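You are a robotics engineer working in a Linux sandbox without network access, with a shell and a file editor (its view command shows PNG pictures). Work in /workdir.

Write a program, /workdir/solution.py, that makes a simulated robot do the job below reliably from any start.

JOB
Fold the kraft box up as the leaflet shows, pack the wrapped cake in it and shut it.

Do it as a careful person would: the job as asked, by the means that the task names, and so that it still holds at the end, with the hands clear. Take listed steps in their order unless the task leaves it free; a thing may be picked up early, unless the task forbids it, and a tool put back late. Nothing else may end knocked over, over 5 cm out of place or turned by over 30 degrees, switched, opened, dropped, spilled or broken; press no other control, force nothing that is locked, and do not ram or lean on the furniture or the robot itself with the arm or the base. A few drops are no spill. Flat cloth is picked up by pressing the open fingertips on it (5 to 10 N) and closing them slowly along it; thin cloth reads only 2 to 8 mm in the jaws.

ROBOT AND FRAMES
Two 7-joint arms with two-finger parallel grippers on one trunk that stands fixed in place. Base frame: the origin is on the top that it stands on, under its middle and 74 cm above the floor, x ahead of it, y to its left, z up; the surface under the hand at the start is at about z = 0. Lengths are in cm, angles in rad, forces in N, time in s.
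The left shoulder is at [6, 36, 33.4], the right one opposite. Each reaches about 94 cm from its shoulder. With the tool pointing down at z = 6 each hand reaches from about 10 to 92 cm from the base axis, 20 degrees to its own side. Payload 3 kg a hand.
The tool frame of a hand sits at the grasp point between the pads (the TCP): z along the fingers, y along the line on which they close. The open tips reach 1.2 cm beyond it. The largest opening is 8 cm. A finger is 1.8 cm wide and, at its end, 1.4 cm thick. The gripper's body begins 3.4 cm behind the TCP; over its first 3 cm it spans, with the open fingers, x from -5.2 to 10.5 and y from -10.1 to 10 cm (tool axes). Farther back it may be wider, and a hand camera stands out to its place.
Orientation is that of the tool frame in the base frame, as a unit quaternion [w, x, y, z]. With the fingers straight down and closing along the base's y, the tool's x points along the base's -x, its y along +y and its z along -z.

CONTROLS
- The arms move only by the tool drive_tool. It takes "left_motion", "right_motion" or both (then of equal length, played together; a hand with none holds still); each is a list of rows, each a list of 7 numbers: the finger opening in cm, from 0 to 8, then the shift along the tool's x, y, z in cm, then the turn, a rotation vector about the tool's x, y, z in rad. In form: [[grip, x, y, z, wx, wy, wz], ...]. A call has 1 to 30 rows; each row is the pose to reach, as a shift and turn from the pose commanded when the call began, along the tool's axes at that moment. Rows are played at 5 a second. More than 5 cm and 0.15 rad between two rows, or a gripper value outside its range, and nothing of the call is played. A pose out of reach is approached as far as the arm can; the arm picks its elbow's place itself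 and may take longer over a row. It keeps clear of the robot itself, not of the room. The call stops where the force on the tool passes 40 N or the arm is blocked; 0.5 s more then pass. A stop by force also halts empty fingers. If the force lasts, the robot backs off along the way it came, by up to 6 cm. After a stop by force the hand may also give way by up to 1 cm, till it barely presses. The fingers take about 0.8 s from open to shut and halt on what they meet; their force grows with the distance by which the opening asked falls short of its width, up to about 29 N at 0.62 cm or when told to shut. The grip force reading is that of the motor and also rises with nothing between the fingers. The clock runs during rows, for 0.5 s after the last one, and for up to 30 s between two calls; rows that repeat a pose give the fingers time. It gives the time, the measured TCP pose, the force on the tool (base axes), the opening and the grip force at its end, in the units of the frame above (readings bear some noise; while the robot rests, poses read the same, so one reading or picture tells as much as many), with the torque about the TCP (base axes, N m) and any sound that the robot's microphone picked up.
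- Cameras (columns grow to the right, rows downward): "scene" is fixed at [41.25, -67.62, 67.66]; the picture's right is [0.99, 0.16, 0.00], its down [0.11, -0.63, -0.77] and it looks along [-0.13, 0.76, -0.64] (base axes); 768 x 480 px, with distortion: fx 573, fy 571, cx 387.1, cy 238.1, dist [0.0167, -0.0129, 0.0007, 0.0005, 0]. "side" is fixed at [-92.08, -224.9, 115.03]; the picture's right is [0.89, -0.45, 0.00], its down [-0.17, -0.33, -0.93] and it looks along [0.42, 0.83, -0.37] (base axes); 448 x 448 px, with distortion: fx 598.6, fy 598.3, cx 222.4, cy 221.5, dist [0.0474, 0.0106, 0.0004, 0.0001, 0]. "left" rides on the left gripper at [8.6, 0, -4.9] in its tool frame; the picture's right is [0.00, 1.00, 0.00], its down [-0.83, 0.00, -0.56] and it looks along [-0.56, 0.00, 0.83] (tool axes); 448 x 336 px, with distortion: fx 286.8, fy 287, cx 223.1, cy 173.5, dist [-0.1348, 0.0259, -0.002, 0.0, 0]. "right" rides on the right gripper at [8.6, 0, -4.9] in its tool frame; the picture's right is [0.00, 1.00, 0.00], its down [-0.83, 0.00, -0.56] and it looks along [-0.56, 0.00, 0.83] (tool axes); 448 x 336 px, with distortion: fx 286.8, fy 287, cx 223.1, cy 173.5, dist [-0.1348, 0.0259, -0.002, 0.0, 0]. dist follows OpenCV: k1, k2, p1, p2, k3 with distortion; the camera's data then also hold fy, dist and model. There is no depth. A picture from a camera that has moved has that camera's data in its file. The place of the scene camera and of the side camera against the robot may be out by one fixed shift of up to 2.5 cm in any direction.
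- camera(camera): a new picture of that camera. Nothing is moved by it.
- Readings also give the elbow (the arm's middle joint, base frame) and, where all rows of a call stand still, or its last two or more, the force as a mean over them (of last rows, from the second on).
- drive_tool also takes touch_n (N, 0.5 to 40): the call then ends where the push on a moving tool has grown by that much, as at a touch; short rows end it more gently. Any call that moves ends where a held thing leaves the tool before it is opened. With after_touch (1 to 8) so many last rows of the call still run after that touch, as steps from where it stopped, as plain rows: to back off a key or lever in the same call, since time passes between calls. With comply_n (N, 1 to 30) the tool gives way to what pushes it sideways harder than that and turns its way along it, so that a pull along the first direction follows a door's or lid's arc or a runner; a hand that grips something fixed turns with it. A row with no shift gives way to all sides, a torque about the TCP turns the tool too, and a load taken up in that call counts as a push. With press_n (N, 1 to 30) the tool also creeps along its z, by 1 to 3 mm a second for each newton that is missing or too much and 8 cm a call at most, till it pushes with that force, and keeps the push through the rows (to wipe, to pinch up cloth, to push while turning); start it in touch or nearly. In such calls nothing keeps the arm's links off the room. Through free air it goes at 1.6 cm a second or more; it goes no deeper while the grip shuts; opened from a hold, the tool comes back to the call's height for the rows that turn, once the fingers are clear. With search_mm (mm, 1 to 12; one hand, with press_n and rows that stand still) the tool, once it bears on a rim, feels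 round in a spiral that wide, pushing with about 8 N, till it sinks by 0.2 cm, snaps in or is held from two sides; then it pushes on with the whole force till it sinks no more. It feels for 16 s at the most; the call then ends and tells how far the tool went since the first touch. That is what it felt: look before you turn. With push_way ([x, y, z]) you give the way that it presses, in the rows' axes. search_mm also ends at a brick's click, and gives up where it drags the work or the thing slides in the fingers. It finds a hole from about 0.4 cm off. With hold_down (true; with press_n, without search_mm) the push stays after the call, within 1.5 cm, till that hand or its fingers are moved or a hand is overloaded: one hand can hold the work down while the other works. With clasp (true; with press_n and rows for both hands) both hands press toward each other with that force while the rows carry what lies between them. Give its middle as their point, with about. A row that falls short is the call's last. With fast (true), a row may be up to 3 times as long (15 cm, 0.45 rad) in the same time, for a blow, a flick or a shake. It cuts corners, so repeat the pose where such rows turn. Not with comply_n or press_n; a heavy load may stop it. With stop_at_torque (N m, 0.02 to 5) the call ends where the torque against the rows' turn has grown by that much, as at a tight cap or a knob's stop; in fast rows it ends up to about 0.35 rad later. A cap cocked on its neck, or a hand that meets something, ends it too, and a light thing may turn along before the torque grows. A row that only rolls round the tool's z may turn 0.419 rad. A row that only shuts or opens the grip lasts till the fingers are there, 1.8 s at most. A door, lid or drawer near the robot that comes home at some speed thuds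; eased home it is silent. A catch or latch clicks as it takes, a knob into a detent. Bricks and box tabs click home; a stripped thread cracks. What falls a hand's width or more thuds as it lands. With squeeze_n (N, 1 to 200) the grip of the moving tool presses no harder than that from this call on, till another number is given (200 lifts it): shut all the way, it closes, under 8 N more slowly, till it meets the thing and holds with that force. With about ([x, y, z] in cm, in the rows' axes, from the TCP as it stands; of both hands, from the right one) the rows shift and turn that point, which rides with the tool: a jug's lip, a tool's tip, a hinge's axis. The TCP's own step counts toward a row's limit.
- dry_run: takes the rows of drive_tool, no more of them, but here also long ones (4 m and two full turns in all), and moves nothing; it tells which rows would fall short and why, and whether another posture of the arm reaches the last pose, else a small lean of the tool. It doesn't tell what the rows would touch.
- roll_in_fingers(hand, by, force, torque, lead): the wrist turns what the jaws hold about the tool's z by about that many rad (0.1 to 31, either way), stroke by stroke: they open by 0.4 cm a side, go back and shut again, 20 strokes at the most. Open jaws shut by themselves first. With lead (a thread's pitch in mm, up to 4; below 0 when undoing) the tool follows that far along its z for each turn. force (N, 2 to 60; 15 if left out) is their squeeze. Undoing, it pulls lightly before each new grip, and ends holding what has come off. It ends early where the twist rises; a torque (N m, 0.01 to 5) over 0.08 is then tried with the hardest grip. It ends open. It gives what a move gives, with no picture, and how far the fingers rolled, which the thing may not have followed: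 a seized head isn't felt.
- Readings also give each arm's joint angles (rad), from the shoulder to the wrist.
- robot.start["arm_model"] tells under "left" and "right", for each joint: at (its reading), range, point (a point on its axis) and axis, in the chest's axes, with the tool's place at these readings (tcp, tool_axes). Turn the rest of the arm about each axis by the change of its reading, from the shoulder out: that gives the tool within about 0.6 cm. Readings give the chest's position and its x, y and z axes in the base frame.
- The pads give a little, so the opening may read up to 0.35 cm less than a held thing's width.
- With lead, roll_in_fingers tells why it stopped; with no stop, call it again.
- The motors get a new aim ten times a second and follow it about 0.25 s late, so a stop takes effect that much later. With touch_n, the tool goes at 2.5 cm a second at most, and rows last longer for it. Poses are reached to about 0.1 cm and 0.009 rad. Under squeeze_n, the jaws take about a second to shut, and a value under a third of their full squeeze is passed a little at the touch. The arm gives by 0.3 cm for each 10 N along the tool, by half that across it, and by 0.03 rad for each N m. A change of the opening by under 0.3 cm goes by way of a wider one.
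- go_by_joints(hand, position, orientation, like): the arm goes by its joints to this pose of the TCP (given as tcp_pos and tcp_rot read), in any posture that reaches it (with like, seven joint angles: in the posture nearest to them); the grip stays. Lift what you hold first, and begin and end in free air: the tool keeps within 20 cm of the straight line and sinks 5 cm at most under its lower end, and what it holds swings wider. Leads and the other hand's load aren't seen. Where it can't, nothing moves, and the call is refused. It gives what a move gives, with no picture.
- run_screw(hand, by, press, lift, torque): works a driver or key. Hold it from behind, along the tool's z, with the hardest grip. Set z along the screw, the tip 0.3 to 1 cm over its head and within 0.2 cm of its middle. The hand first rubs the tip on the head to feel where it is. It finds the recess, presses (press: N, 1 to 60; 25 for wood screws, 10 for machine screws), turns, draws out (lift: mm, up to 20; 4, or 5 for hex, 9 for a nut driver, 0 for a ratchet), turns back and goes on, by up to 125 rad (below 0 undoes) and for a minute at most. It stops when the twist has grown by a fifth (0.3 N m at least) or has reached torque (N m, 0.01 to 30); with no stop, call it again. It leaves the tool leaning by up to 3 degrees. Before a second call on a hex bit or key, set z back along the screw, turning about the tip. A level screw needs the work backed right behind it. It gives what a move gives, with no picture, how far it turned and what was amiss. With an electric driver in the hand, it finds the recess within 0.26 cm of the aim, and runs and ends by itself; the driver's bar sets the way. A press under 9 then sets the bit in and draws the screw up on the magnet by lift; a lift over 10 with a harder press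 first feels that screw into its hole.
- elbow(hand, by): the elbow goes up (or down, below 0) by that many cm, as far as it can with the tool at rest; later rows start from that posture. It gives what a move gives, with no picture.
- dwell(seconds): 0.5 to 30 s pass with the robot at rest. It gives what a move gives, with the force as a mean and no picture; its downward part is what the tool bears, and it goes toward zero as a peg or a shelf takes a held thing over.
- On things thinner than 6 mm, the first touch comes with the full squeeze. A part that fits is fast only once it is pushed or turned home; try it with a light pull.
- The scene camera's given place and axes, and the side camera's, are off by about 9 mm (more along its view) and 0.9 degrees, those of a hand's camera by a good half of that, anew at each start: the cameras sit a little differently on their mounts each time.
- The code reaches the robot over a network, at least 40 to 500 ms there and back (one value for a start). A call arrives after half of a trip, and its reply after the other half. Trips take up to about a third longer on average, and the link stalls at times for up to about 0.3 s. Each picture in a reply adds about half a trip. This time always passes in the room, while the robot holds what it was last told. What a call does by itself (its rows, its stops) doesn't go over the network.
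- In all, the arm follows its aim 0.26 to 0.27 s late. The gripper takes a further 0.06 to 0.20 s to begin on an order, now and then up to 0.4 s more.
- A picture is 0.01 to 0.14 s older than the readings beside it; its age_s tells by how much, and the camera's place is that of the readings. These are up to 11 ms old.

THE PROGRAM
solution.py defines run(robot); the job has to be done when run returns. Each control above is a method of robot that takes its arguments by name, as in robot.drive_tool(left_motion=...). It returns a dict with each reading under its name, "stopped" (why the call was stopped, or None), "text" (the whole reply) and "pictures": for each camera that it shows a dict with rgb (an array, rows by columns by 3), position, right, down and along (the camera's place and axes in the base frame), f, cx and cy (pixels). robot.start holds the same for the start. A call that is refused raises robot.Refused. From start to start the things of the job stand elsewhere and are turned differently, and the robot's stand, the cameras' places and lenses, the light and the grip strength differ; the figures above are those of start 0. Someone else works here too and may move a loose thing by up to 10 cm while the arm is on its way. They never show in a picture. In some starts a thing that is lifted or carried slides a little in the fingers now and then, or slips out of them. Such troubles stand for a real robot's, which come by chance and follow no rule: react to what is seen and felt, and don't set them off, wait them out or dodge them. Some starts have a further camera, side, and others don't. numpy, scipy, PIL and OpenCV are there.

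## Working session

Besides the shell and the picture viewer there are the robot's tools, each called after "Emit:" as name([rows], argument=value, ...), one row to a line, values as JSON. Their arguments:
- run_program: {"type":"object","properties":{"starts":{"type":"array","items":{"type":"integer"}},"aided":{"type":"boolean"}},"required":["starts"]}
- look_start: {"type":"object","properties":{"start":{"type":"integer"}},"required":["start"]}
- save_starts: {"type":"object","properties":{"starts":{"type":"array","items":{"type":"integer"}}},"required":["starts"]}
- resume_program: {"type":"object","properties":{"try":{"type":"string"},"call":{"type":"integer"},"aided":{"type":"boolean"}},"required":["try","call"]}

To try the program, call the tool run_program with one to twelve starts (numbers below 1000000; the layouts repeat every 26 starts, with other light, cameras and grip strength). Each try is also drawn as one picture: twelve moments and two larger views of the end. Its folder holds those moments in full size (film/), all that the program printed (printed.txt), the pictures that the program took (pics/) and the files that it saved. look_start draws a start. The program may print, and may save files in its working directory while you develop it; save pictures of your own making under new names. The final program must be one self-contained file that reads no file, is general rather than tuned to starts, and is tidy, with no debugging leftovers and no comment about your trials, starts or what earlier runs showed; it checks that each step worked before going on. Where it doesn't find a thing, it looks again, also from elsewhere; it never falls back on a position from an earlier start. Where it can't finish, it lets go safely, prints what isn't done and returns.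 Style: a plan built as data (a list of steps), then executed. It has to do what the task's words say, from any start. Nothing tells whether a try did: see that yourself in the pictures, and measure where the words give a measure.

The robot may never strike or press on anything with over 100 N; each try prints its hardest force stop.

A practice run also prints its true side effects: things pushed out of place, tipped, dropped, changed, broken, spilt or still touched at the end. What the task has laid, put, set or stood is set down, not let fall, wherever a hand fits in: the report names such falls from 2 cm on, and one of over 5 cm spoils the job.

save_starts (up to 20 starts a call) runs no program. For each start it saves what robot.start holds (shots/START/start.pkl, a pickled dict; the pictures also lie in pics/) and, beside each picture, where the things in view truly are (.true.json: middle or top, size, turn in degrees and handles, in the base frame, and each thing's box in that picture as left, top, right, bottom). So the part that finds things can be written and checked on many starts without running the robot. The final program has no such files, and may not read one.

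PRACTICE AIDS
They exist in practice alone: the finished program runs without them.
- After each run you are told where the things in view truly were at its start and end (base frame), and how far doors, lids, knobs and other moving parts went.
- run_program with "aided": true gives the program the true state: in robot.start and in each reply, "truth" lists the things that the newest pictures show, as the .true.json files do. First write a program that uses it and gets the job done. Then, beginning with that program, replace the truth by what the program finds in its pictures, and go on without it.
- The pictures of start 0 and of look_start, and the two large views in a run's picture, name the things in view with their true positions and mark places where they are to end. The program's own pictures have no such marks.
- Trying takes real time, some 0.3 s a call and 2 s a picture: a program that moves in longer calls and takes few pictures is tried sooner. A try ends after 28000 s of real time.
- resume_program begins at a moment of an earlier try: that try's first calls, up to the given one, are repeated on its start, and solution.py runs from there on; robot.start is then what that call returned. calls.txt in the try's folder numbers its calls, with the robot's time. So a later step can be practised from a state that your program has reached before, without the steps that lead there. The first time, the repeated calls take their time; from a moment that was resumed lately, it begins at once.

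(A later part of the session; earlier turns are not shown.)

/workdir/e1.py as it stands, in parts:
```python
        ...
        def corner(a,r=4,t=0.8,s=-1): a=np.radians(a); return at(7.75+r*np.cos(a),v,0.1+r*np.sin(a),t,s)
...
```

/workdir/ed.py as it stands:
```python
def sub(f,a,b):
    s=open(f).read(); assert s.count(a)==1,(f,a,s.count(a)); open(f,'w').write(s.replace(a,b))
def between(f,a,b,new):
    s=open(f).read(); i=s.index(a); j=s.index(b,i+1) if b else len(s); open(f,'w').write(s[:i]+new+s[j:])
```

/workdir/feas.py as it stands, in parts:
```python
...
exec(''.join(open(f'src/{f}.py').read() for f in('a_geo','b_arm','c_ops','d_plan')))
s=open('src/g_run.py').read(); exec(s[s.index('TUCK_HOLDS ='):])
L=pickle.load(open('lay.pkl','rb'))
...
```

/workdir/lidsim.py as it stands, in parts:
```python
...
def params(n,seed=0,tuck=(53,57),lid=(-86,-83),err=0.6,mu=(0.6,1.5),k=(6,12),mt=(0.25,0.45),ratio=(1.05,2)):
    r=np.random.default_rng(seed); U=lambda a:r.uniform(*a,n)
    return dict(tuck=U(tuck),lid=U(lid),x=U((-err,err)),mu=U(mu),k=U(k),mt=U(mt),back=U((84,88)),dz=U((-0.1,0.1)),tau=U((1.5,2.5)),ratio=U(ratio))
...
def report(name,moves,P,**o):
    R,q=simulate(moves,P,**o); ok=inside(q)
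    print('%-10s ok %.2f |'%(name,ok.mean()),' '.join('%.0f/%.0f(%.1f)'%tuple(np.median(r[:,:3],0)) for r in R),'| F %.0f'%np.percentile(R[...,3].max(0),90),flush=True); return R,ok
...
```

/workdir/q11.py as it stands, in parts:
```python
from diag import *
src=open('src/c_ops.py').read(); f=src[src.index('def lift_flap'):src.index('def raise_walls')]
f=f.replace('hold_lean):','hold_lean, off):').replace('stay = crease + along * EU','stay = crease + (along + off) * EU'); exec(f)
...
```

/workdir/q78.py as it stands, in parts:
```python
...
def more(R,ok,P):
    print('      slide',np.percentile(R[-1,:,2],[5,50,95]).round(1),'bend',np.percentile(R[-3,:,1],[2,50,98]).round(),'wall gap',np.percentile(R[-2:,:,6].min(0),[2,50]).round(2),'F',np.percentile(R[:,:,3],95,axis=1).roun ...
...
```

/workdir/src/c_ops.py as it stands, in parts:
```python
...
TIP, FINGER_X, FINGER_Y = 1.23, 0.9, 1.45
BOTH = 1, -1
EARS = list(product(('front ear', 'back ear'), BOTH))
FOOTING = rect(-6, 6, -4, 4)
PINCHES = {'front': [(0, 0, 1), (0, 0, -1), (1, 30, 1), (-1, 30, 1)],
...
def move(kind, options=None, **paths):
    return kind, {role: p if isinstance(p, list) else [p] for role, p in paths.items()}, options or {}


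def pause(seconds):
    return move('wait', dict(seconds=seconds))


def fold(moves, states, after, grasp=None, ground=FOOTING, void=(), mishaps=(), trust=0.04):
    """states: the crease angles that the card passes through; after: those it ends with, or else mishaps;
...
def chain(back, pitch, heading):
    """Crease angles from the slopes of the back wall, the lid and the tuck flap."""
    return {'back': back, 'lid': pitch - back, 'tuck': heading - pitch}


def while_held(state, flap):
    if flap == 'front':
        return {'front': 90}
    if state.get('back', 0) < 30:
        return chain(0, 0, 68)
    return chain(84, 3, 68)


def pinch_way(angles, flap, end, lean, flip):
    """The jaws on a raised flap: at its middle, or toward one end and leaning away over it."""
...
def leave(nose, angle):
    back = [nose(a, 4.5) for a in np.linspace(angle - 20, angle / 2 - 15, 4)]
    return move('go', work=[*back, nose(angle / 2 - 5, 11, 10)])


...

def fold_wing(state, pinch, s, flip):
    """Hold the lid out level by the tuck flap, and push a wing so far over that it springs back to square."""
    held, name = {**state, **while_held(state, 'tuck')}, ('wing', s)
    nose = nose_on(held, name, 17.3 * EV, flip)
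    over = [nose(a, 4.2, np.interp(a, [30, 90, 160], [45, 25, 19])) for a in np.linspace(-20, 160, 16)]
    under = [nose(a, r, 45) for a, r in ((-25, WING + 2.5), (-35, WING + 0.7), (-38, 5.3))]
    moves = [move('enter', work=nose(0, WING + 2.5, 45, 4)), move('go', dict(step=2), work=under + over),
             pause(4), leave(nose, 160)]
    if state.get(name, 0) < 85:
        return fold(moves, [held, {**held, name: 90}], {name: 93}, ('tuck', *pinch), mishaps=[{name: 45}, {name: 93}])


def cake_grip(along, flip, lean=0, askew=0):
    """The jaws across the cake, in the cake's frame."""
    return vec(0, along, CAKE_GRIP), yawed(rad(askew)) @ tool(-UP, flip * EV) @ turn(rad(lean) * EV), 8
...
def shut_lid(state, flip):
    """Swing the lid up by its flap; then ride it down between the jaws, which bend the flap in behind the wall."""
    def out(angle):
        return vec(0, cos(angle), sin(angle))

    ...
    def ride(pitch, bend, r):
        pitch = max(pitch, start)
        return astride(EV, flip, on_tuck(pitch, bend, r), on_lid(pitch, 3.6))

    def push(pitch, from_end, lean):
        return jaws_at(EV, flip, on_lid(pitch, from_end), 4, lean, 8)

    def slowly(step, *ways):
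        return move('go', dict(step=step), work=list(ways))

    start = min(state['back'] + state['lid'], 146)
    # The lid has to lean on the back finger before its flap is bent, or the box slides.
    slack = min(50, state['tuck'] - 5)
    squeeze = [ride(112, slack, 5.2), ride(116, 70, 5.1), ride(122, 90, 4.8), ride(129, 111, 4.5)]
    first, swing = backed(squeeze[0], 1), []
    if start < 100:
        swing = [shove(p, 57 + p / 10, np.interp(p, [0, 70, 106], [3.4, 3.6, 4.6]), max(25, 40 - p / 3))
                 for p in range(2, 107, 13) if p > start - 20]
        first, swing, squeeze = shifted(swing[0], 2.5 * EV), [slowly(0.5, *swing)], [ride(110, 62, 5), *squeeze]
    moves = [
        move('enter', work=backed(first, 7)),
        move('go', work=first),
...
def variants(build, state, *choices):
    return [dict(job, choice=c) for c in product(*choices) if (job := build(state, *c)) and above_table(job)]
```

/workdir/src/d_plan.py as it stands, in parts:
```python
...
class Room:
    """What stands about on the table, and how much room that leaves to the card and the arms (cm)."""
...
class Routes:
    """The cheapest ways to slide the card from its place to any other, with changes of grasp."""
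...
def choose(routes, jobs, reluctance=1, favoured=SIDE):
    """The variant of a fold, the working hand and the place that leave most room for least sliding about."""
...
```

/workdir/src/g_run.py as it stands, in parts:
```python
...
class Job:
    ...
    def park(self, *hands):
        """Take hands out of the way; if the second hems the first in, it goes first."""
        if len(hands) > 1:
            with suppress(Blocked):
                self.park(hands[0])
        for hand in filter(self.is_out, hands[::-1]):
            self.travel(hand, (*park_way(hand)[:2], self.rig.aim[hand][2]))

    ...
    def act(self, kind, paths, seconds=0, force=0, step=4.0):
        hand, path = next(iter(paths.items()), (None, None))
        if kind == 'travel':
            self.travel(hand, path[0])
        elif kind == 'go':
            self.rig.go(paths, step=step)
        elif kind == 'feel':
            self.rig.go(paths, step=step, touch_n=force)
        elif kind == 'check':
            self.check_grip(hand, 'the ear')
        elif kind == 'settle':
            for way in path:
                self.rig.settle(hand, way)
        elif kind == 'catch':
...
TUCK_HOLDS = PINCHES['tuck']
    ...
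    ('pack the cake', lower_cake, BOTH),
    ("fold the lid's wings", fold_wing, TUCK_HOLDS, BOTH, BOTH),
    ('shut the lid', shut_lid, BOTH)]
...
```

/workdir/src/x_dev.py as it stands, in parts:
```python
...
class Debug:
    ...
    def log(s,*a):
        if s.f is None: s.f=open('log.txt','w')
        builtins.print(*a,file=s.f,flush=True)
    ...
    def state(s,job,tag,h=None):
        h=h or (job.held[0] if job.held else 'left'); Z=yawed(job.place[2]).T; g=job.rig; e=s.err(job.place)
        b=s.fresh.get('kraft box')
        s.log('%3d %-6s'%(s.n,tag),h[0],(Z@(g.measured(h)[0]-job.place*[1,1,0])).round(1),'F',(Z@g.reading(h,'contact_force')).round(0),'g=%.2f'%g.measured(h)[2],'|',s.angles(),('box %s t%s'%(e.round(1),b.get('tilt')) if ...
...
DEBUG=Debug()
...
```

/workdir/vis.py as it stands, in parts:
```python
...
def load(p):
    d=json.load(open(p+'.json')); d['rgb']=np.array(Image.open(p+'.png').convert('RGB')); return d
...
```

View /workdir/runs/079_start218/film.png

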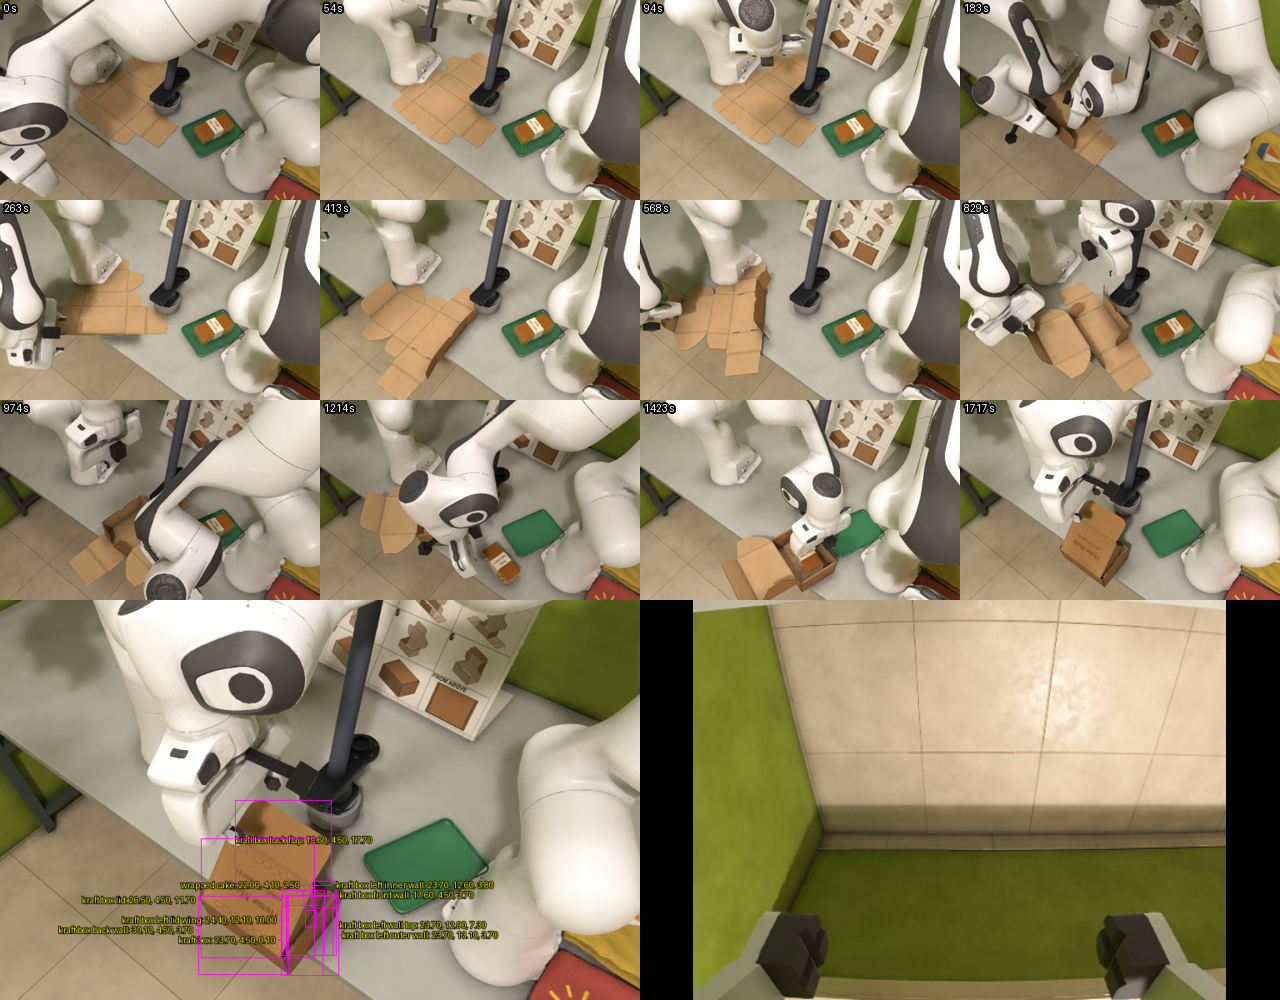

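```bash
cd /workdir && grep -n -o -E "^ *[0-9]+ [a-z0-9 ]+ [lr] |T=[-0-9]+|^CK [0-9]+ [a-z_]+|FAILED.*" runs/079_start218/log.txt | awk -F: '{printf "%s ", $2} /CK/ {print ""}' | sed -E 's/ +[0-9]+ [a-z0-9 ]+ [lr]  / /g' | cut -c1-260; sed -n '575,655p' runs/079_start218/log.txt | sed -E 's/(lbe|lfe|li|lo|lt|rbe|rfe|ri|ro|rt)=[-0-9]+ //g; s/CK ([0-9]+) ([a-z_]+) \{[^>]*\}/CK \1 \2/' | grep -v travel | cut -c1-150
```

```text
CK 50 lift_flap 
 CK 92 lift_flap 
102 take1  l T=8 T=108 T=108 T=61 T=61 CK 157 raise_walls 
164 take1  r  T=62 T=69 T=69 T=69 T=69 T=70 T=69 FAILED a hand was stopped on its way CK 196 raise_walls 
204 take1  r  T=60 T=67 T=67 T=67 T=68 T=68 T=67 T=68 T=69 T=36 T=16 T=16 T=58 T=73 FAILED a hand was stopped on its way CK 254 raise_walls 
264 take1  r  T=71 T=74 T=73 T=73 T=73 T=78 T=79 T=42 T=21 T=21 T=62 T=73 T=58 T=57 T=64 T=63 T=63 CK 309 turn_ear 
313 slid   r  T=64 T=64 T=63 T=63 T=63 T=63 T=63 T=63 T=63 T=63 CK 332 turn_ear 
337 slid   r  T=64 T=64 T=63 T=63 T=63 T=62 T=62 T=62 T=62 T=63 CK 362 turn_ear 
379 take1  r  T=76 T=65 T=65 T=65 T=65 T=65 T=64 T=64 T=64 T=64 T=65 CK 403 turn_ear 
407 slid   r  T=65 T=75 T=63 T=63 T=63 T=63 T=63 T=63 T=63 T=63 T=63 T=63 T=63 CK 454 roll_side 
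459 slid   l  T=64 T=64 T=53 T=53 T=53 T=53 T=52 T=55 T=53 T=53 T=53 T=53 T=53 T=53 T=53 T=53 T=53 T=53 T=53 T=53 T=53 T=53 T=53 T=53 T=53 T=53 T=54 T=53 T=65 CK 494 roll_side 
502 slid   l  T=64 T=64 T=65 T=65 T=65 T=52 T=52 T=51 T=51 T=51 T=53 T=53 T=53 T=53 T=53 T=53 T=53 T=53 T=53 T=53 T=53 T=53 T=53 T=53 T=53 T=53 T=53 T=53 T=55 T=53 T=65 CK 554 lower_cake 
558 slid   r  T=65 T=46 CK 587 lower_cake 
598 take1  r CK 630 fold_wing 
639 take1  r T=65 T=66 T=66 T=65 T=65 T=65 T=65 CK 675 fold_wing 
690 take1  r FAILED there is no clear way for an arm CK 707 fold_wing 
716 take1  l  T=61 T=65 T=65 T=65 T=66 T=66 T=66 CK 735 shut_lid 
752 take1  l T=45 T=45 T=53 T=74 T=74 T=71 T=55 T=46 T=19 T=17 T=25 FAILED the fold has not taken CK 793 shut_lid 
799 enter  l  T=26 T=26 T=42 T=41 T=44 T=42 T=36 T=10 T=10 T=20 FAILED the fold has not taken CK 812 shut_lid 
FAILED there is no place with room for it CK 814 shut_lid 
FAILED there is no place with room for it CK 816 shut_lid 
FAILED there is no place with room for it T=21 
    tray 0.51/0.59 [ 4.6 27.9 57.4]
    cake 0.22 [-17.61  23.   -70.71]
    fits find *6.38/0.91 sd 0.29 err [-0.18  0.09 -0.38] 
    fits glance *7.19/0.85 sd 0.12 err [-0.17 -0.27 -0.25] 
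752 take1  l [ 0.1 -5.7  6.4] F [ 1. -1.  1.] g=0.18 | B=84 F=90 L=-78 box [-0.2 -0.3 -0.2] t0 t=1566 q3 -0.02 0.00 gap 23.9 real 23.8 dev 0.1 0.1
757 take3  l [-0.  -6.1  6.4] F [-1.  0.  3.] g=0.18 | B=84 F=90 L=-78 box [ 0.  -0.  -0.2] t0 t=1571 q3 -0.07 0.00 gap 23.4 real 23.4 dev 0.9 0.1
   mend 2.0 bow 0.1 [ 0.27 -0.01 -0.22  0.    0.2  -0.   -0.15]
762 slid   l [-0.1 -6.1  6.4] F [-1.  1.  0.] g=0.18 | B=84 F=90 L=-78 box [-0.   0.  -0.4] t0 t=1593 q3 0.20 0.00 gap 29.4 real 29.4 dev 1.1 0.1
    fits find *3.13/0.95 sd 0.16 err [-0.07 -0.04  0.3 ] 
   room here 1.3
    tray 0.65/0.77 [  4.3  21.  155.3]
    cake 0.89 [-0.09  0.12 -0.14]
    lies 6.6 4.4
    fits glance *3.01/0.93 sd 0.43 err [-0.07  0.15  0.42] 
772 enter  l [ 0.1 32.3 13.6] F [ 0.  0. -1.] g=7.98 | B=84 lw=93 L=-78 rw=92 T=45 box [-0.1  0.2  0.4] t0 t=1609 q3 0.02 0.00 gap 36.8 real 36.9 dev 
773 go     l [ 0.1 28.   8.2] F [ 0. -0. -1.] g=7.98 | B=84 lw=93 L=-78 rw=92 T=45 box [-0.1  0.2  0.4] t0 t=1610 q3 0.04 0.00 gap 36.3 real 36.3 dev 
776 go     l [-0.1  3.8 18.8] F [1. 0. 1.] g=7.98 | B=84 lw=93 L=26 rw=92 T=53 box [ 0.   0.3 -0.6] t0 t=1626 q3 0.23 0.00 gap 29.6 real 28.8 dev 2.7 
777 go     l [-0.1 -1.1 14.5] F [ 0. -1.  1.] g=4.80 | F=91 lw=93 L=56 rw=92 T=74 box [ 0.1 -2.4 -0.6] t0 t=1630 q3 0.78 0.00 gap 28.2 real 28.2 dev 5
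778 wait   l [-0.1 -1.1 14.5] F [-0. -0.  1.] g=4.80 | F=91 lw=93 L=56 rw=92 T=74 box [ 0.1 -2.4 -0.6] t0 t=1634 q3 0.78 0.00 gap 28.2 real 28.2 dev 5
779 go     l [-0.1 -2.8 12. ] F [-0. -0.  1.] g=4.80 | F=91 lw=93 L=71 rw=92 T=71 box [ 0.1 -2.4 -0.6] t0 t=1635 q3 1.39 0.00 gap 27.4 real 27.4 dev 1
780 go     l [-0.1 -3.5 10.8] F [-1. -1.  0.] g=4.33 | F=91 lw=93 L=78 rw=92 T=55 box [ 0.1 -2.4 -0.6] t0 t=1637 q3 1.38 0.00 gap 27.5 real 27.6 dev 1
781 go     l [-0.1 -5.8  9.9] F [-0. -0. -0.] g=7.99 | F=91 lw=93 L=89 rw=92 T=46 box [ 0.1 -2.4 -0.6] t0 t=1640 q3 0.71 0.00 gap 29.0 real 29.0 dev 2
   ?? arms 29.0 21/34 | l body 2.9 #2 at [ 6.  5. 15.] q [ 0.66 -0.06  0.74  2.96  0.15  0.22 -0.36] | r body 16.1 #31 at [ -9. -23.  60.] q [-0.43 -0
782 touch  l [-0.1 -6.   8.9] F [-1.  1.  1.] g=7.99 | F=91 lw=93 L=94 rw=92 T=19 box [-0.  -2.4 -0.6] t0 t=1642 q3 0.74 0.00 gap 29.0 real 29.0 dev 1
783 wait   l [-0.1 -6.   8.9] F [ 1. -0.  3.] g=7.99 | F=91 lw=93 L=94 rw=92 T=17 box [-0.  -2.4 -0.6] t0 t=1650 q3 0.74 0.00 gap 29.0 real 29.0 dev 1
784 go     l [-0.2 -6.1 17.4] F [0. 1. 0.] g=7.99 | F=91 lw=93 L=54 rw=92 T=25 box [-0.  -2.4 -0.6] t0 t=1651 q3 0.60 0.00 gap 28.3 real 27.6 dev 8.2 
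    fits find 2.13/0.52 -0.69/0.20 -0.50/0.26 1.87/0.42 *3.71/0.95 3.66/0.90 sd 0.47 err [-0.05 -0.03  0.3 ] 
    fits find 3.12/0.51 -0.04/0.20 0.23/0.22 3.39/0.31 *5.19/0.97 5.17/0.95 sd 0.61 err [-0.   -0.    0.26] 
    fits find 2.36/0.77 0.26/0.48 -0.35/0.48 1.54/0.55 3.07/0.96 *3.07/0.96 sd 0.20 err [-0.   -0.31  0.35] T+12
FAILED the fold has not taken
    fits find *1.84/0.97 0.37/0.62 0.26/0.64 1.79/0.96 1.45/0.68 1.54/0.70 sd 0.20 err [-0.03 -0.1   1.02] 
CK 793 shut_lid
== left (-1,) spare 0.5 []
    tray 0.85/0.90 [-2.000e-01  1.960e+01  2.438e+02]
    cake 0.47 [-3.71  0.06  1.22]
== left (-1,) spare 0.5 []
   room here 0.5
    fits glance *6.54/0.92 sd 0.29 err [ 0.05 -0.14  0.33] 
799 enter  l [-0.2  3.2 23.8] F [-1.  0.  0.] g=7.99 | B=84 lw=93 L=46 rw=92 T=26 box [ 0.  -0.1  0.3] t0 t=1680 q3 -0.15 0.00 gap 28.1 real 28.0 dev 
800 go     l [ 0.  -0.8 18. ] F [-0.  1.  2.] g=7.99 | B=84 F=91 lw=93 L=46 rw=92 T=26 box [ 0.  -0.1  0.3] t0 t=1681 q3 -0.10 0.00 gap 29.2 real 28.9
801 go     l [-0.  -1.2 14.3] F [-1. -1.  0.] g=4.85 | F=91 lw=93 L=68 rw=92 T=42 box [ 0.2 -1.9 -0.7] t0 t=1684 q3 0.46 -0.00 gap 28.2 real 28.3 dev 
802 wait   l [-0.  -1.2 14.3] F [ 0. -0.  0.] g=4.84 | F=91 lw=93 L=69 rw=92 T=41 box [ 0.2 -1.9 -0.7] t0 t=1687 q3 0.46 0.00 gap 28.3 real 28.3 dev 0
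803 go     l [-0.1 -2.8 11.8] F [ 1. -1.  0.] g=4.85 | F=91 lw=93 L=81 rw=92 T=44 box [ 0.2 -1.9 -0.7] t0 t=1689 q3 0.84 0.00 gap 27.2 real 27.3 dev 7
804 go     l [-0.  -3.4 10.7] F [-0. -1.  0.] g=4.34 | F=91 lw=93 L=84 rw=92 T=42 box [ 0.2 -2.2 -0.7] t0 t=1691 q3 0.81 0.00 gap 27.5 real 27.6 dev 2
805 go     l [-0.  -5.8  9.8] F [-1. -0.  1.] g=8.00 | F=91 lw=93 L=90 rw=92 T=36 box [ 0.2 -2.2 -0.7] t0 t=1694 q3 0.46 0.00 gap 29.4 real 29.4 dev 1
   ?? arms 29.5 21/34 | l body 4.2 #2 at [ 8.  5. 15.] q [ 0.82 -0.02  0.47  2.94 -0.01  0.22 -0.28] | r body 16.1 #31 at [ -9. -23.  60.] q [-0.43 -0
806 touch  l [-0.  -6.   8.8] F [0. 1. 2.] g=8.00 | F=91 lw=93 L=94 rw=92 T=10 box [ 0.2 -2.2 -0.7] t0 t=1696 q3 0.47 -0.00 gap 29.5 real 29.5 dev 0.2
807 wait   l [-0.  -6.   8.8] F [-0. -1.  3.] g=8.00 | F=91 lw=93 L=94 rw=92 T=10 box [ 0.2 -2.2 -0.7] t0 t=1704 q3 0.47 -0.00 gap 29.5 real 29.5 dev 
808 go     l [-0.  -6.2 17.4] F [ 1. -0. -0.] g=8.00 | F=91 lw=93 L=54 rw=92 T=20 box [ 0.2 -2.2 -0.7] t0 t=1705 q3 0.42 -0.00 gap 28.6 real 28.4 dev 
    fits find 1.42/0.64 2.08/0.97 -0.28/0.42 1.23/0.63 2.08/0.97 *2.09/0.97 sd 0.28 err [-0.05 -0.31 -0.08] 
FAILED the fold has not taken
    fits find *2.25/0.98 -0.25/0.47 0.72/0.40 2.21/0.97 2.20/0.97 1.45/0.68 sd 0.27 err [ 0.03 -0.2  -0.08] 
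CK 812 shut_lid
FAILED there is no place with room for it
    fits find *3.69/0.93 sd 0.48 err [-0.05 -0.32 -0.08] 
CK 814 shut_lid
FAILED there is no place with room for it
    fits find *3.66/0.93 sd 0.51 err [-0.05 -0.35 -0.05] 
CK 816 shut_lid
FAILED there is no place with room for it
GAVE UP 
  ALL B=84 F=91 lw=93 L=48 rw=92 T=21 cpu 189 t 1717 calls 816
```

```bash
cd /workdir && sed -n '100,175p' runs/079_start218/log.txt | sed -E 's/CK ([0-9]+) ([a-z_]+) \{[^>]*\}/CK \1 \2/' | grep -v travel | cut -c1-200
```

```text
    fits find *2.90/0.67 2.57/0.54 2.57/0.54 2.90/0.67 2.58/0.55 2.58/0.55 sd 0.35 err [-0.09  0.33 -0.36] 
CK 157 raise_walls
== left ((-1, 25, -1), -3.5, 1) spare 0.1 [(('right', ('tuck', -1, 25, -1)), array([ 19.,  -7., 186.]))]
    tray 0.75/0.72 [ 0.1 20.2 61.3]
    cake 0.90 [ 0.03 -0.06  0.03]
    fits glance *5.87/0.82 sd 0.37 err [-0.05  0.21 -0.17] 
164 take1  r [-4.3 27.8  4.6] F [ 0. -0.  1.] g=0.19 | F=58 lbe=1 lo=1 ro=-1 T=62 box [-0.2 -0.1 -0.2] t1 t=364 q3 -0.00 0.14 gap 49.6 real 50.1 dev 0.2 0.4
169 take3  r [-4.4 27.2  4.8] F [ 0. -0.  2.] g=0.17 | F=58 lbe=1 lo=1 L=-1 ro=-1 T=69 box [-0.1 -0.  -0.4] t1 t=370 q3 -0.00 0.14 gap 48.2 real 48.7 dev 0.2 0.4
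171 slid   r [-4.7 27.3  5. ] F [-7.  3.  0.] g=0.18 | F=63 lbe=1 T=69 box [-0.8 -0.5 -2.7] t0 t=373 q3 -0.00 0.11 gap 50.2 real 48.8 dev 0.2 1.7
171 slid   r [-4.7 27.3  5. ] F [-7.  3.  0.] g=0.18 | F=63 lbe=1 T=69 box [-0.8 -0.5 -2.7] t0 t=373 q3 -0.00 0.11 gap 50.2 real 48.8 dev 0.2 1.7
    fits find *3.31/0.94 sd 0.25 err [0.17 0.02 0.02] 
   room here 0.3
    fits glance *3.17/0.92 sd 0.26 err [ 0.17 -0.35  0.05] rfe-11
177 enter  l [ -3.2 -13.7  12.2] F [-0.  0.  0.] g=0.00 | F=64 lbe=1 rfe=10 T=69 box [ 0.2 -0.4  0. ] t0 t=382 q3 0.01 0.11 gap 27.9 real 27.8 dev 0.4 1.8
178 go     l [-3.6 -3.2  3.8] F [ 1. -6.  8.] g=0.00 | F=144 lbe=1 lfe=-4 lo=-4 rfe=-4 ro=-1 T=70 box [ 0.4 -0.3  0.3] t0 t=385 q3 0.62 0.11 gap 19.9 real 20.0 dev 1.0 1.8
179 bear   l [-3.6 -3.   3.3] F [ 1. -0. 11.] g=0.00 | F=150 lbe=1 lfe=-18 lo=-2 rfe=-18 ro=-1 T=69 box [ 0.5 -0.3  0.5] t0 t=387 q3 0.62 0.11 gap 19.8 real 19.9 dev 1.0 1.8
   !! stopped in row 10 (right hand): the force on the tool passed its limit at 43 N (the readings are from after the stop); the commanded pose is now the measured one
   ?? arms 19.8 14/10 | l body 3.6 #24 at [ 9.  4. 23.] q [ 0.58  0.52  0.63  2.74  0.39 -0.46 -0.74] | r body 4.0 #17 at [ 21. -37.  20.] q [-0.15 -0.22  0.15  2.99  0.35  0.88 -0.51]
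FAILED a hand was stopped on its way
    fits find 2.97/0.89 *2.99/0.93 2.93/0.90 2.21/0.57 sd 0.21 err [ 0.05  0.34 -0.19] 
    fits find 5.19/0.92 *5.21/0.96 5.00/0.84 4.14/0.53 sd 0.15 err [ 0.    0.2  -0.27] 
    fits find 6.40/0.88 *6.48/0.96 6.34/0.89 5.44/0.51 sd 0.13 err [ 0.04  0.13 -0.21] 
CK 196 raise_walls
== left ((-1, 25, -1), -3.5, -1) spare -0.3 [(('right', ('tuck', -1, 25, -1)), array([ 17., -14., 213.]))]
    tray 0.77/0.74 [ 0.2 20.5 61.4]
    cake 0.90 [ 0.09 -0.06 -0.14]
    fits glance *4.97/0.80 sd 0.41 err [-0.13  0.18 -0.13] 
204 take1  r [-4.3 28.1  4.3] F [ 0. -2.  6.] g=0.20 | F=86 lo=-2 rbe=1 T=60 box [-0.4 -0.4 -0.5] t3 t=445 q3 0.00 -0.65 gap 52.0 real 46.0 dev 0.1 7.0
209 take3  r [-4.4 27.1  4.8] F [-0.  0.  0.] g=0.19 | F=86 lo=-2 rbe=1 T=67 box [-0.4  0.  -0.5] t3 t=450 q3 0.00 -0.64 gap 50.2 real 45.4 dev 0.1 5.4
   mend 7.3 bow 1.0 [-0.79 -0.07  0.72  0.01 -0.3  -0.05  0.22]
213 slid   r [-4.2 27.1  4.8] F [-1.  0.  0.] g=0.19 | F=86 L=1 rbe=1 T=67 box [-0.6 -0.  -0.6] t3 t=456 q3 0.00 0.07 gap 50.1 real 50.2 dev 0.1 0.2
213 slid   r [-4.2 27.1  4.8] F [-1.  0.  0.] g=0.19 | F=86 L=1 rbe=1 T=67 box [-0.6 -0.  -0.6] t3 t=456 q3 0.00 0.07 gap 50.1 real 50.2 dev 0.1 0.2
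    fits find *4.73/0.80 sd 0.21 err [ 0.26 -0.18  0.34] 
   room here -0.7
== left ((-1, 25, -1), -3.5, -1) spare 0.3 [(('right', ('tuck', -1, 25, -1)), array([ 18., -14., 214.]))]
220 slid   r [-4.4 27.   4.7] F [-1. -1. -1.] g=0.19 | F=86 L=1 rbe=1 T=68 box [-0.6  0.  -0.7] t3 t=471 q3 0.00 0.07 gap 50.3 real 50.6 dev 0.1 0.3
220 slid   r [-4.4 27.   4.7] F [-1. -1. -1.] g=0.19 | F=86 L=1 rbe=1 T=68 box [-0.6  0.  -0.7] t3 t=471 q3 0.00 0.07 gap 50.3 real 50.6 dev 0.1 0.3
    fits find *4.49/0.86 sd 0.20 err [ 0.28 -0.18  0.6 ] 
   room here 0.2
    fits glance *2.81/0.69 sd 0.35 err [ 0.29 -0.13  0.25] 
    fits find *3.05/0.84 sd 0.23 err [ 0.18 -0.08 -0.11] 
234 enter  l [ -3.6 -13.9  12.1] F [0. 0. 0.] g=0.01 | F=86 lfe=-10 L=1 rbe=1 rfe=-9 T=67 box [ 0.2 -0.1 -0.1] t2 t=492 q3 0.25 0.07 gap 22.2 real 22.3 dev 0.3 0.3
235 go     l [-3.5 -3.2  3.5] F [-1. -5.  4.] g=0.01 | F=148 lfe=-13 L=1 rfe=-13 T=68 box [ 0.3 -0.4 -0.2] t1 t=495 q3 -0.55 0.07 gap 14.5 real 14.6 dev 0.8 0.3
236 bear   l [-3.5 -3.   3. ] F [-1. -1. 10.] g=0.01 | F=153 lfe=-26 rfe=-26 T=69 box [ 0.3 -0.4 -0.6] t0 t=497 q3 -0.56 0.07 gap 14.4 real 14.4 dev 0.6 0.3
     tension 4.9
237 draw   r [-4.8 22.5 17.5] F [ 2. -2. -4.] g=0.19 | B=30 F=153 lfe=-28 L=11 rfe=-28 T=36 box [ 0.4 -0.7 -0.1] t2 t=501 q3 -0.56 0.18 gap 12.5 real 12.5 dev 0.7 1.3
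     tension -0.1
238 draw   r [-5.1  7.6 24.8] F [-2. -0. -0.] g=0.21 | B=66 F=156 lfe=-38 L=19 rfe=-38 rw=-33 T=16 box [ 0.6 -0.9 -1.1] t5 t=504 q3 -0.56 0.57 gap 3.7 real 2.3 dev 0.6 8.6
239 wait   l [-3.6 -3.   3. ] F [-2.  0.  7.] g=0.01 | B=66 F=157 lfe=-43 L=19 rfe=-43 rw=-34 T=16 box [ 0.5 -0.8 -1.1] t5 t=508 q3 -0.56 0.57 gap 3.7 real 2.3 dev 0.6 8.6
240 go     r [-5.  27.5  8.1] F [0. 4. 1.] g=0.16 | B=30 F=156 lfe=-42 L=-28 rfe=-42 rw=-16 ro=-1 T=58 box [ 0.4 -0.6 -0.1] t1 t=510 q3 -0.55 0.06 gap 16.6 real 16.5 dev 0.7 0.1
241 go     r [-5.2 26.2  7.3] F [-3. 13. -1.] g=0.22 | B=35 F=157 lfe=-44 L=-44 rfe=-44 rw=-16 ro=-1 T=73 box [ 0.3 -0.3 -1.1] t1 t=512 q3 -0.55 0.07 gap 14.8 real 14.8 dev 0.7 0.1
   !! stopped in row 8 (left hand): the force on the tool passed its limit at 40 N (the readings are from after the stop); the commanded pose is now the measured one
   ?? arms 11.2 17/10 | l body 4.3 #24 at [ 9.  7. 19.] q [ 1.85  0.53 -0.56  2.61 -0.43 -0.3  -2.27] | r body 13.9 #17 at [ 32. -36.  19.] q [ 0.02  0.08  0.13  2.66  0.18  0.96 -0.68]
FAILED a hand was stopped on its way
    fits find *4.30/0.54 4.23/0.52 4.21/0.54 3.90/0.36 4.28/0.53 4.24/0.53 4.23/0.55 3.58/0.34 sd 0.29 err [-0.01 -0.29 -0.53] lfe+24 B-22 L+19 rfe+24 rbe+17 rw+12
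```

```bash
cd /workdir && grep -E "^CK (587|630|707|735|793)" runs/079_start218/log.txt | cut -c1-150; for s in 208 209 210 211 212 213 214 215 216 217 219; do grep -E "^CK [0-9]+ shut_lid" runs/079_start$s/log.txt | cut -c1-60; done; cat > q85.py <<'E'
from q79 import *
import pickle
C=pickle.load(open('runs/079_start218/ck.pkl','rb')); print({k:v for k,v in pickle.loads(C[773])[0]['state'].items() if k in('tuck','lid','back')})
for lo,hi in ((52,58),(47,52),(42,47),(36,42)):
  for est in (0,12):
    P=params(150,tuck=(lo,hi),lid=(-82,-76),**WW)
    M=shut_lid({'back':85,'lid':-80,'tuck':(lo+hi)/2+est},1)['moves']
    R,ok=report('%d-%d %d'%(lo,hi,est),M[1:-3],P); more(R,ok,P)
E
python3 q85.py
```

```text
CK 587 lower_cake {'front': 84, 'tuck': 43, ('front ear', 1): 90, ('front ear', -1): 90, 'back': 85, 'lid': -85, ('back ear', 1): 90, ('back ear', -1)
CK 630 fold_wing {'front': 89, 'tuck': 47, ('front ear', 1): 90, ('front ear', -1): 90, 'back': 85, 'lid': -84, ('back ear', 1): 90, ('back ear', -1):
CK 707 fold_wing {'front': 90, 'tuck': 45, ('front ear', 1): 90, ('front ear', -1): 90, 'back': 85, 'lid': -81, ('back ear', 1): 90, ('back ear', -1):
CK 735 shut_lid {'front': 91, 'tuck': 45, ('front ear', 1): 90, ('front ear', -1): 90, 'back': 85, 'lid': -81, ('back ear', 1): 90, ('back ear', -1): 
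CK 793 shut_lid {'front': 88, 'tuck': 31, ('front ear', 1): 90, ('front ear', -1): 90, 'back': 82, 'lid': 48, ('back ear', 1): 90, ('back ear', -1): 9
CK 614 shut_lid {'tuck': 54, 'front': 89, ('front ear', 1): 
CK 584 shut_lid {'tuck': 56, 'front': 90, ('front ear', 1): 
CK 569 shut_lid {'front': 89, 'tuck': 54, ('front ear', 1): 
CK 569 shut_lid {'tuck': 55, 'front': 88, ('front ear', 1): 
CK 589 shut_lid {'front': 89, 'tuck': 55, ('front ear', 1): 
CK 569 shut_lid {'front': 90, 'tuck': 55, ('front ear', 1): 
CK 607 shut_lid {'front': 89, 'tuck': 56, ('front ear', 1): 
CK 632 shut_lid {'front': 89, 'tuck': 56, ('front ear', 1): 
CK 541 shut_lid {'front': 88, 'tuck': 57, ('front ear', 1): 
CK 558 shut_lid {'tuck': 58, 'front': 88, ('front ear', 1): 
CK 561 shut_lid {'front': 89, 'tuck': 55, ('front ear', 1): 
{'tuck': 46, 'back': 87, 'lid': -81}
52-58 0    ok 0.98 | 21/66(-0.0) 42/113(-0.0) 42/113(-0.0) 59/113(-0.0) 71/105(0.0) 86/92(-0.1) | F 7
      slide [-0.8 -0.1  0.2] bend [101. 113. 123.] wall gap [0.58 0.72] F [2. 7. 6. 6. 8. 7.] by [ 2 22]
       tuck 0.00 lid -0.09 x -0.18 mu 0.11 k 0.02 mt -0.08 back 0.07 dz -0.02 tau -0.05 ratio -0.00
52-58 12   ok 0.98 | 21/66(-0.0) 42/113(-0.0) 42/113(-0.0) 59/113(-0.0) 71/105(0.0) 86/92(-0.1) | F 7
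      slide [-0.8 -0.1  0.2] bend [101. 113. 123.] wall gap [0.58 0.72] F [2. 7. 6. 6. 8. 7.] by [ 2 22]
       tuck 0.00 lid -0.09 x -0.18 mu 0.11 k 0.02 mt -0.08 back 0.07 dz -0.02 tau -0.05 ratio -0.00
47-52 0    ok 0.98 | 23/59(-0.0) 41/113(-0.0) 42/113(-0.0) 59/113(-0.0) 71/106(-0.0) 86/92(-0.1) | F 8
      slide [-1.  -0.1  0.2] bend [100. 113. 123.] wall gap [0.58 0.72] F [3. 7. 6. 7. 8. 8.] by [ 2 22]
       tuck 0.04 lid 0.05 x -0.22 mu 0.19 k -0.07 mt -0.14 back 0.15 dz -0.07 tau 0.06 ratio -0.03
47-52 12   ok 0.98 | 23/59(-0.0) 42/112(-0.0) 42/112(-0.0) 59/112(0.0) 72/104(0.0) 86/92(-0.1) | F 7
      slide [-0.9 -0.1  0.3] bend [100. 112. 123.] wall gap [0.58 0.72] F [3. 7. 6. 7. 8. 7.] by [ 2 22]
       tuck 0.04 lid 0.05 x -0.22 mu 0.19 k -0.07 mt -0.14 back 0.15 dz -0.07 tau 0.06 ratio -0.03
42-47 0    ok 0.97 | 25/54(-0.0) 42/113(-0.0) 42/113(-0.0) 59/113(-0.0) 71/106(-0.0) 86/92(-0.1) | F 8
      slide [-1.3 -0.1  0.3] bend [ 69. 113. 123.] wall gap [0.58 0.71] F [4. 8. 6. 7. 8. 8.] by [ 2 22]
       tuck 0.12 lid 0.15 x -0.24 mu -0.05 k 0.04 mt -0.03 back 0.25 dz -0.04 tau -0.02 ratio -0.16
42-47 12   ok 0.94 | 25/54(-0.0) 43/111(-0.0) 43/111(-0.0) 60/111(0.0) 72/103(0.0) 86/92(-0.1) | F 8
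      slide [-1.3 -0.1  0.8] bend [ 26. 111. 123.] wall gap [0.58 0.73] F [4. 8. 6. 6. 8. 7.] by [ 2 22]
       tuck 0.17 lid 0.23 x -0.14 mu -0.08 k -0.10 mt 0.13 back 0.18 dz 0.02 tau 0.00 ratio -0.12
36-42 0    ok 0.79 | 26/49(-0.0) 41/113(-0.0) 41/113(-0.0) 59/113(-0.0) 71/105(-0.0) 85/92(-0.2) | F 13
      slide [-12.7  -0.2   0.5] bend [-15. 113. 123.] wall gap [0.58 0.73] F [ 9. 13.  5.  8.  9. 11.] by [2 1]
       tuck 0.15 lid 0.32 x -0.46 mu 0.03 k -0.06 mt 0.05 back 0.45 dz -0.06 tau 0.08 ratio 0.09
36-42 12   ok 0.81 | 26/49(-0.0) 42/110(-0.0) 43/111(-0.0) 60/110(-0.0) 71/102(0.0) 86/92(-0.1) | F 13
      slide [-12.5  -0.1   1.3] bend [-125.  110.  123.] wall gap [0.58 0.75] F [ 9. 13.  6.  7.  9.  9.] by [2 1]
       tuck 0.18 lid 0.22 x -0.25 mu -0.12 k -0.24 mt 0.09 back 0.31 dz -0.02 tau 0.03 ratio -0.02
```

```bash
cd /workdir && cp -r src src_old22 && cat > /tmp/e4.py <<'E'
from ed import *
sub('src/c_ops.py',"def fold_wing(state",'''def sharpen_tuck(state, pinch):
    """Crease the tuck flap again if it has gone slack: the jaws cannot ride on a blunt corner."""
    held, grasp = {**state, **while_held(state, 'tuck')}, ('tuck', *pinch)
    arc = [pinch_way(chain(84, 3, heading), *grasp) for heading in np.linspace(68, 106, 5)]
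    moves = [move('park', work=[]), move('go', dict(step=0.5), hold=arc), pause(4),
             move('go', dict(step=0.5), hold=arc[::-1])]
    if state.get('tuck', 0) < 52 and state.get('back', 0) + state.get('lid', 0) < 45:
        return fold(moves, [held], {'tuck': 57}, grasp)


def fold_wing(state''')
sub('src/g_run.py',"""    ("fold the lid's wings",""","""    ('crease the tuck flap again', sharpen_tuck, TUCK_HOLDS),
    ("fold the lid's wings",""")
sub('src/g_run.py',"""        elif kind == 'go':
""","""        elif kind == 'park':
            self.park(hand)
        elif kind == 'go':
""")
E
PYTHONPATH=. python3 /tmp/e4.py && cat > q86.py <<'E'
from vb import *
import pickle
DEBUG.log=lambda *a:None
for d in sorted(glob.glob('runs/079_start*'))+sorted(glob.glob('runs/078_start*'))[6:]:
    C=pickle.load(open(d+'/ck.pkl','rb'))
    ns=[int(l.split()[1]) for l in open(d+'/log.txt') if l.startswith('CK') and 'fold_wing' in l]
    dd,cams,clicks,aim,room,step,mid=pickle.loads(C[ns[0]]); r=Room(); room.pop('parked'); r.__dict__.update(room)
    st={**dd['state'],'tuck':45}
    routes=Routes(r,dd['place'],st,dd['held'],[]); out=[]
    try: job,w,legs,spare=choose(routes,variants(sharpen_tuck,st,TUCK_HOLDS)); out.append('%s %s %.1f %s'%(w,job['choice'],spare,[(g[0][0]+g[1][0],len(p)) for g,p in legs]))
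    except Failed: out.append('NONE')
    print(d,dd['state']['tuck'],dd['held'],*out,sep=' | ',flush=True)
E
time python3 q86.py
```

```text
runs/079_start208 | 58 | None | left ((0, 0, 1),) 4.6 [('rtuck', 1)]
runs/079_start209 | 57 | None | right ((-1, 25, 1),) 2.5 [('ltuck', 1)]
runs/079_start210 | 55 | None | left ((-1, 25, -1),) 3.0 [('rtuck', 1)]
runs/079_start211 | 56 | None | left ((0, 0, 1),) 2.6 [('rtuck', 1)]
runs/079_start212 | 54 | None | left ((0, 0, 1),) 2.3 [('rtuck', 1)]
runs/079_start213 | 56 | None | left ((0, 0, 1),) 4.0 [('rtuck', 1)]
runs/079_start214 | 55 | None | left ((-1, 25, -1),) 2.8 [('rfront', 3), ('rtuck', 1)]
runs/079_start215 | 57 | None | left ((0, 0, 1),) 1.8 [('rtuck', 1)]
runs/079_start216 | 58 | None | left ((0, 0, 1),) 2.4 [('rtuck', 1)]
runs/079_start217 | 56 | None | right ((-1, 25, 1),) 2.8 [('ltuck', 1)]
runs/079_start218 | 47 | None | right ((-1, 25, 1),) 2.0 [('rfront', 3), ('ltuck', 1)]
runs/079_start219 | 52 | None | left ((0, 0, 1),) 3.6 [('rtuck', 1)]
runs/078_start195 | 54 | None | right ((1, 25, -1),) 5.5 [('ltuck', 1)]
runs/078_start196 | 56 | None | left ((0, 0, 1),) 3.3 [('rtuck', 1)]
runs/078_start197 | 58 | None | left ((0, 0, 1),) 4.0 [('rtuck', 1)]
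runs/078_start200 | 56 | None | left ((1, 25, 1),) 3.6 [('rtuck', 1)]
runs/078_start203 | 56 | None | right ((1, 25, -1),) 5.5 [('ltuck', 1)]
runs/078_start205 | 55 | None | left ((0, 0, 1),) 1.3 [('rtuck', 1)]
real	0m46.380s
user	0m42.998s
sys	0m3.518s
```

```bash
cd /workdir && rm -r src && cp -r src_old22 src && cat > /tmp/e5.py <<'E'
from ed import *
sub('src/c_ops.py',"""             pause(4), leave(nose, 160)]
    if state.get(name, 0) < 85:
        return fold(moves, [held, {**held, name: 90}], {name: 93}, ('tuck', *pinch), mishaps=[{name: 45}, {name: 93}])
""","""             pause(4), leave(nose, 160)]
    after, grasp = {name: 93}, ('tuck', *pinch)
    if state.get('tuck', 0) < SLACK:
        moves, after = sharpen_tuck(grasp) + moves, {**after, 'tuck': 57}
    if state.get(name, 0) < 85:
        return fold(moves, [held, {**held, name: 90}], after, grasp, mishaps=[{name: 45}, after])
""")
sub('src/c_ops.py',"def fold_wing(state",'''def sharpen_tuck(grasp):
    """Moves that crease the held tuck flap again: the jaws that shut the lid would slip off a blunt corner."""
    arc = [pinch_way(chain(84, 3, heading), *grasp) for heading in np.linspace(68, 106, 5)]
    there, back = (move('go', dict(step=0.5), hold=path) for path in (arc, arc[::-1]))
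    return [move('park', work=[]), there, pause(4), back]


def fold_wing(state''')
sub('src/c_ops.py',"BOTH = 1, -1\n","BOTH = 1, -1\nSLACK = 52  # a tuck flap that rests at less than this angle is creased again\n")
sub('src/g_run.py',"""        elif kind == 'go':
""","""        elif kind == 'park':
            self.park(hand)
        elif kind == 'go':
""")
sub('src/c_ops.py',"""    slack = min(50, state['tuck'] - 5)
    squeeze = [ride(112, slack, 5.2)""","""    eased = min(50, state['tuck'] - 5)
    squeeze = [ride(112, eased, 5.2)""")
E
PYTHONPATH=. python3 /tmp/e5.py && cat > q86.py <<'E'
from vb import *
import pickle
DEBUG.log=lambda *a:None
for d in (sorted(glob.glob('runs/079_start*'))+sorted(glob.glob('runs/078_start*'))[6:])[int(sys.argv[1])::2]:
    C=pickle.load(open(d+'/ck.pkl','rb'))
    ns=[int(l.split()[1]) for l in open(d+'/log.txt') if l.startswith('CK') and 'fold_wing' in l]
    dd,cams,clicks,aim,room,step,mid=pickle.loads(C[ns[0]]); r=Room(); room.pop('parked'); r.__dict__.update(room); out=[]
    for t in (55,45):
        st={**dd['state'],'tuck':t}
        routes=Routes(r,dd['place'],st,dd['held'],[])
        try: job,w,legs,spare=choose(routes,variants(fold_wing,st,TUCK_HOLDS,BOTH,BOTH)); out.append('%s %s %.1f %s'%(w,job['choice'],spare,[(g[0][0]+g[1][0],len(p)) for g,p in legs]))
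        except Failed: out.append('NONE')
    print(d,*out,sep=' | ',flush=True)
E
export OMP_NUM_THREADS=1; time (python3 q86.py 0 > /tmp/a.txt & python3 q86.py 1 > /tmp/b.txt; wait); cat /tmp/a.txt /tmp/b.txt | sort
```

```text
runs/078_start195 | right ((-1, 25, 1), 1, -1) 1.6 [('rfront', 4), ('ltuck', 1)] | left ((1, 25, 1), -1, -1) 1.6 [('rfront', 20), ('rtuck', 1)]
runs/078_start196 | left ((1, 25, -1), -1, -1) 1.4 [('rfront', 24), ('rtuck', 1)] | right ((1, 25, 1), -1, -1) 1.6 [('rfront', 13), ('rfront', 6), ('ltuck', 1)]
runs/078_start197 | left ((1, 25, 1), -1, -1) 1.6 [('rfront', 3), ('rtuck', 1)] | left ((1, 25, 1), -1, -1) 1.6 [('rfront', 7), ('rtuck', 1)]
runs/078_start200 | right ((-1, 25, -1), 1, -1) 1.5 [('lfront', 20), ('ltuck', 1)] | right ((-1, 25, 1), 1, -1) 1.0 [('lfront', 15), ('ltuck', 1)]
runs/078_start203 | right ((-1, 25, -1), 1, -1) 1.6 [('rfront', 9), ('ltuck', 1)] | left ((-1, 25, -1), 1, -1) 1.6 [('rfront', 12), ('rtuck', 1)]
runs/078_start205 | right ((-1, 25, 1), 1, -1) 1.3 [('ltuck', 1)] | right ((-1, 25, 1), 1, -1) 1.3 [('lfront', 6), ('ltuck', 1)]
runs/079_start208 | left ((1, 25, 1), -1, -1) 1.6 [('rfront', 4), ('rtuck', 1)] | left ((1, 25, 1), -1, -1) 1.6 [('rfront', 4), ('rtuck', 1)]
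runs/079_start209 | left ((1, 25, 1), -1, -1) 1.6 [('rfront', 4), ('rfront', 10), ('rtuck', 1)] | left ((1, 25, 1), -1, -1) 1.5 [('rfront', 4), ('rfront', 10), ('rtuck', 1)]
runs/079_start210 | left ((1, 25, 1), -1, -1) 1.6 [('rfront', 5), ('rtuck', 1)] | right ((-1, 25, 1), 1, -1) 1.4 [('lfront', 18), ('ltuck', 1)]
runs/079_start211 | right ((-1, 25, 1), 1, -1) 1.6 [('rfront', 13), ('ltuck', 1)] | right ((-1, 25, -1), 1, -1) 1.6 [('rfront', 10), ('ltuck', 1)]
runs/079_start212 | right ((-1, 25, 1), 1, -1) 1.6 [('lfront', 9), ('ltuck', 1)] | right ((-1, 25, 1), 1, -1) 1.0 [('lfront', 6), ('ltuck', 1)]
runs/079_start213 | right ((-1, 25, 1), 1, -1) 1.6 [('lfront', 16), ('ltuck', 1)] | right ((-1, 25, 1), 1, -1) 1.1 [('lfront', 9), ('ltuck', 1)]
runs/079_start214 | left ((1, 25, 1), -1, -1) 1.5 [('rfront', 11), ('rtuck', 1)] | right ((-1, 25, 1), 1, -1) 1.4 [('lfront', 22), ('ltuck', 1)]
runs/079_start215 | right ((-1, 25, 1), 1, -1) 1.6 [('lfront', 6), ('ltuck', 1)] | right ((-1, 25, 1), 1, -1) 1.1 [('lfront', 5), ('ltuck', 1)]
runs/079_start216 | left ((1, 25, 1), -1, -1) 1.6 [('rfront', 4), ('rtuck', 1)] | right ((-1, 25, 1), 1, -1) 1.6 [('lfront', 6), ('ltuck', 1)]
runs/079_start217 | left ((1, 25, 1), -1, -1) 1.6 [('rfront', 9), ('rtuck', 1)] | left ((-1, 25, 1), 1, -1) 1.6 [('rfront', 15), ('rtuck', 1)]
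runs/079_start218 | left ((1, 25, 1), -1, -1) 0.4 [('rfront', 20), ('rtuck', 1)] | left ((1, 25, 1), -1, -1) 0.3 [('rfront', 20), ('rtuck', 1)]
runs/079_start219 | right ((-1, 25, 1), 1, -1) 1.6 [('lfront', 7), ('ltuck', 1)] | right ((-1, 25, 1), 1, -1) 1.6 [('lfront', 7), ('ltuck', 1)]
real	1m11.382s
user	2m6.926s
sys	0m6.850s
```

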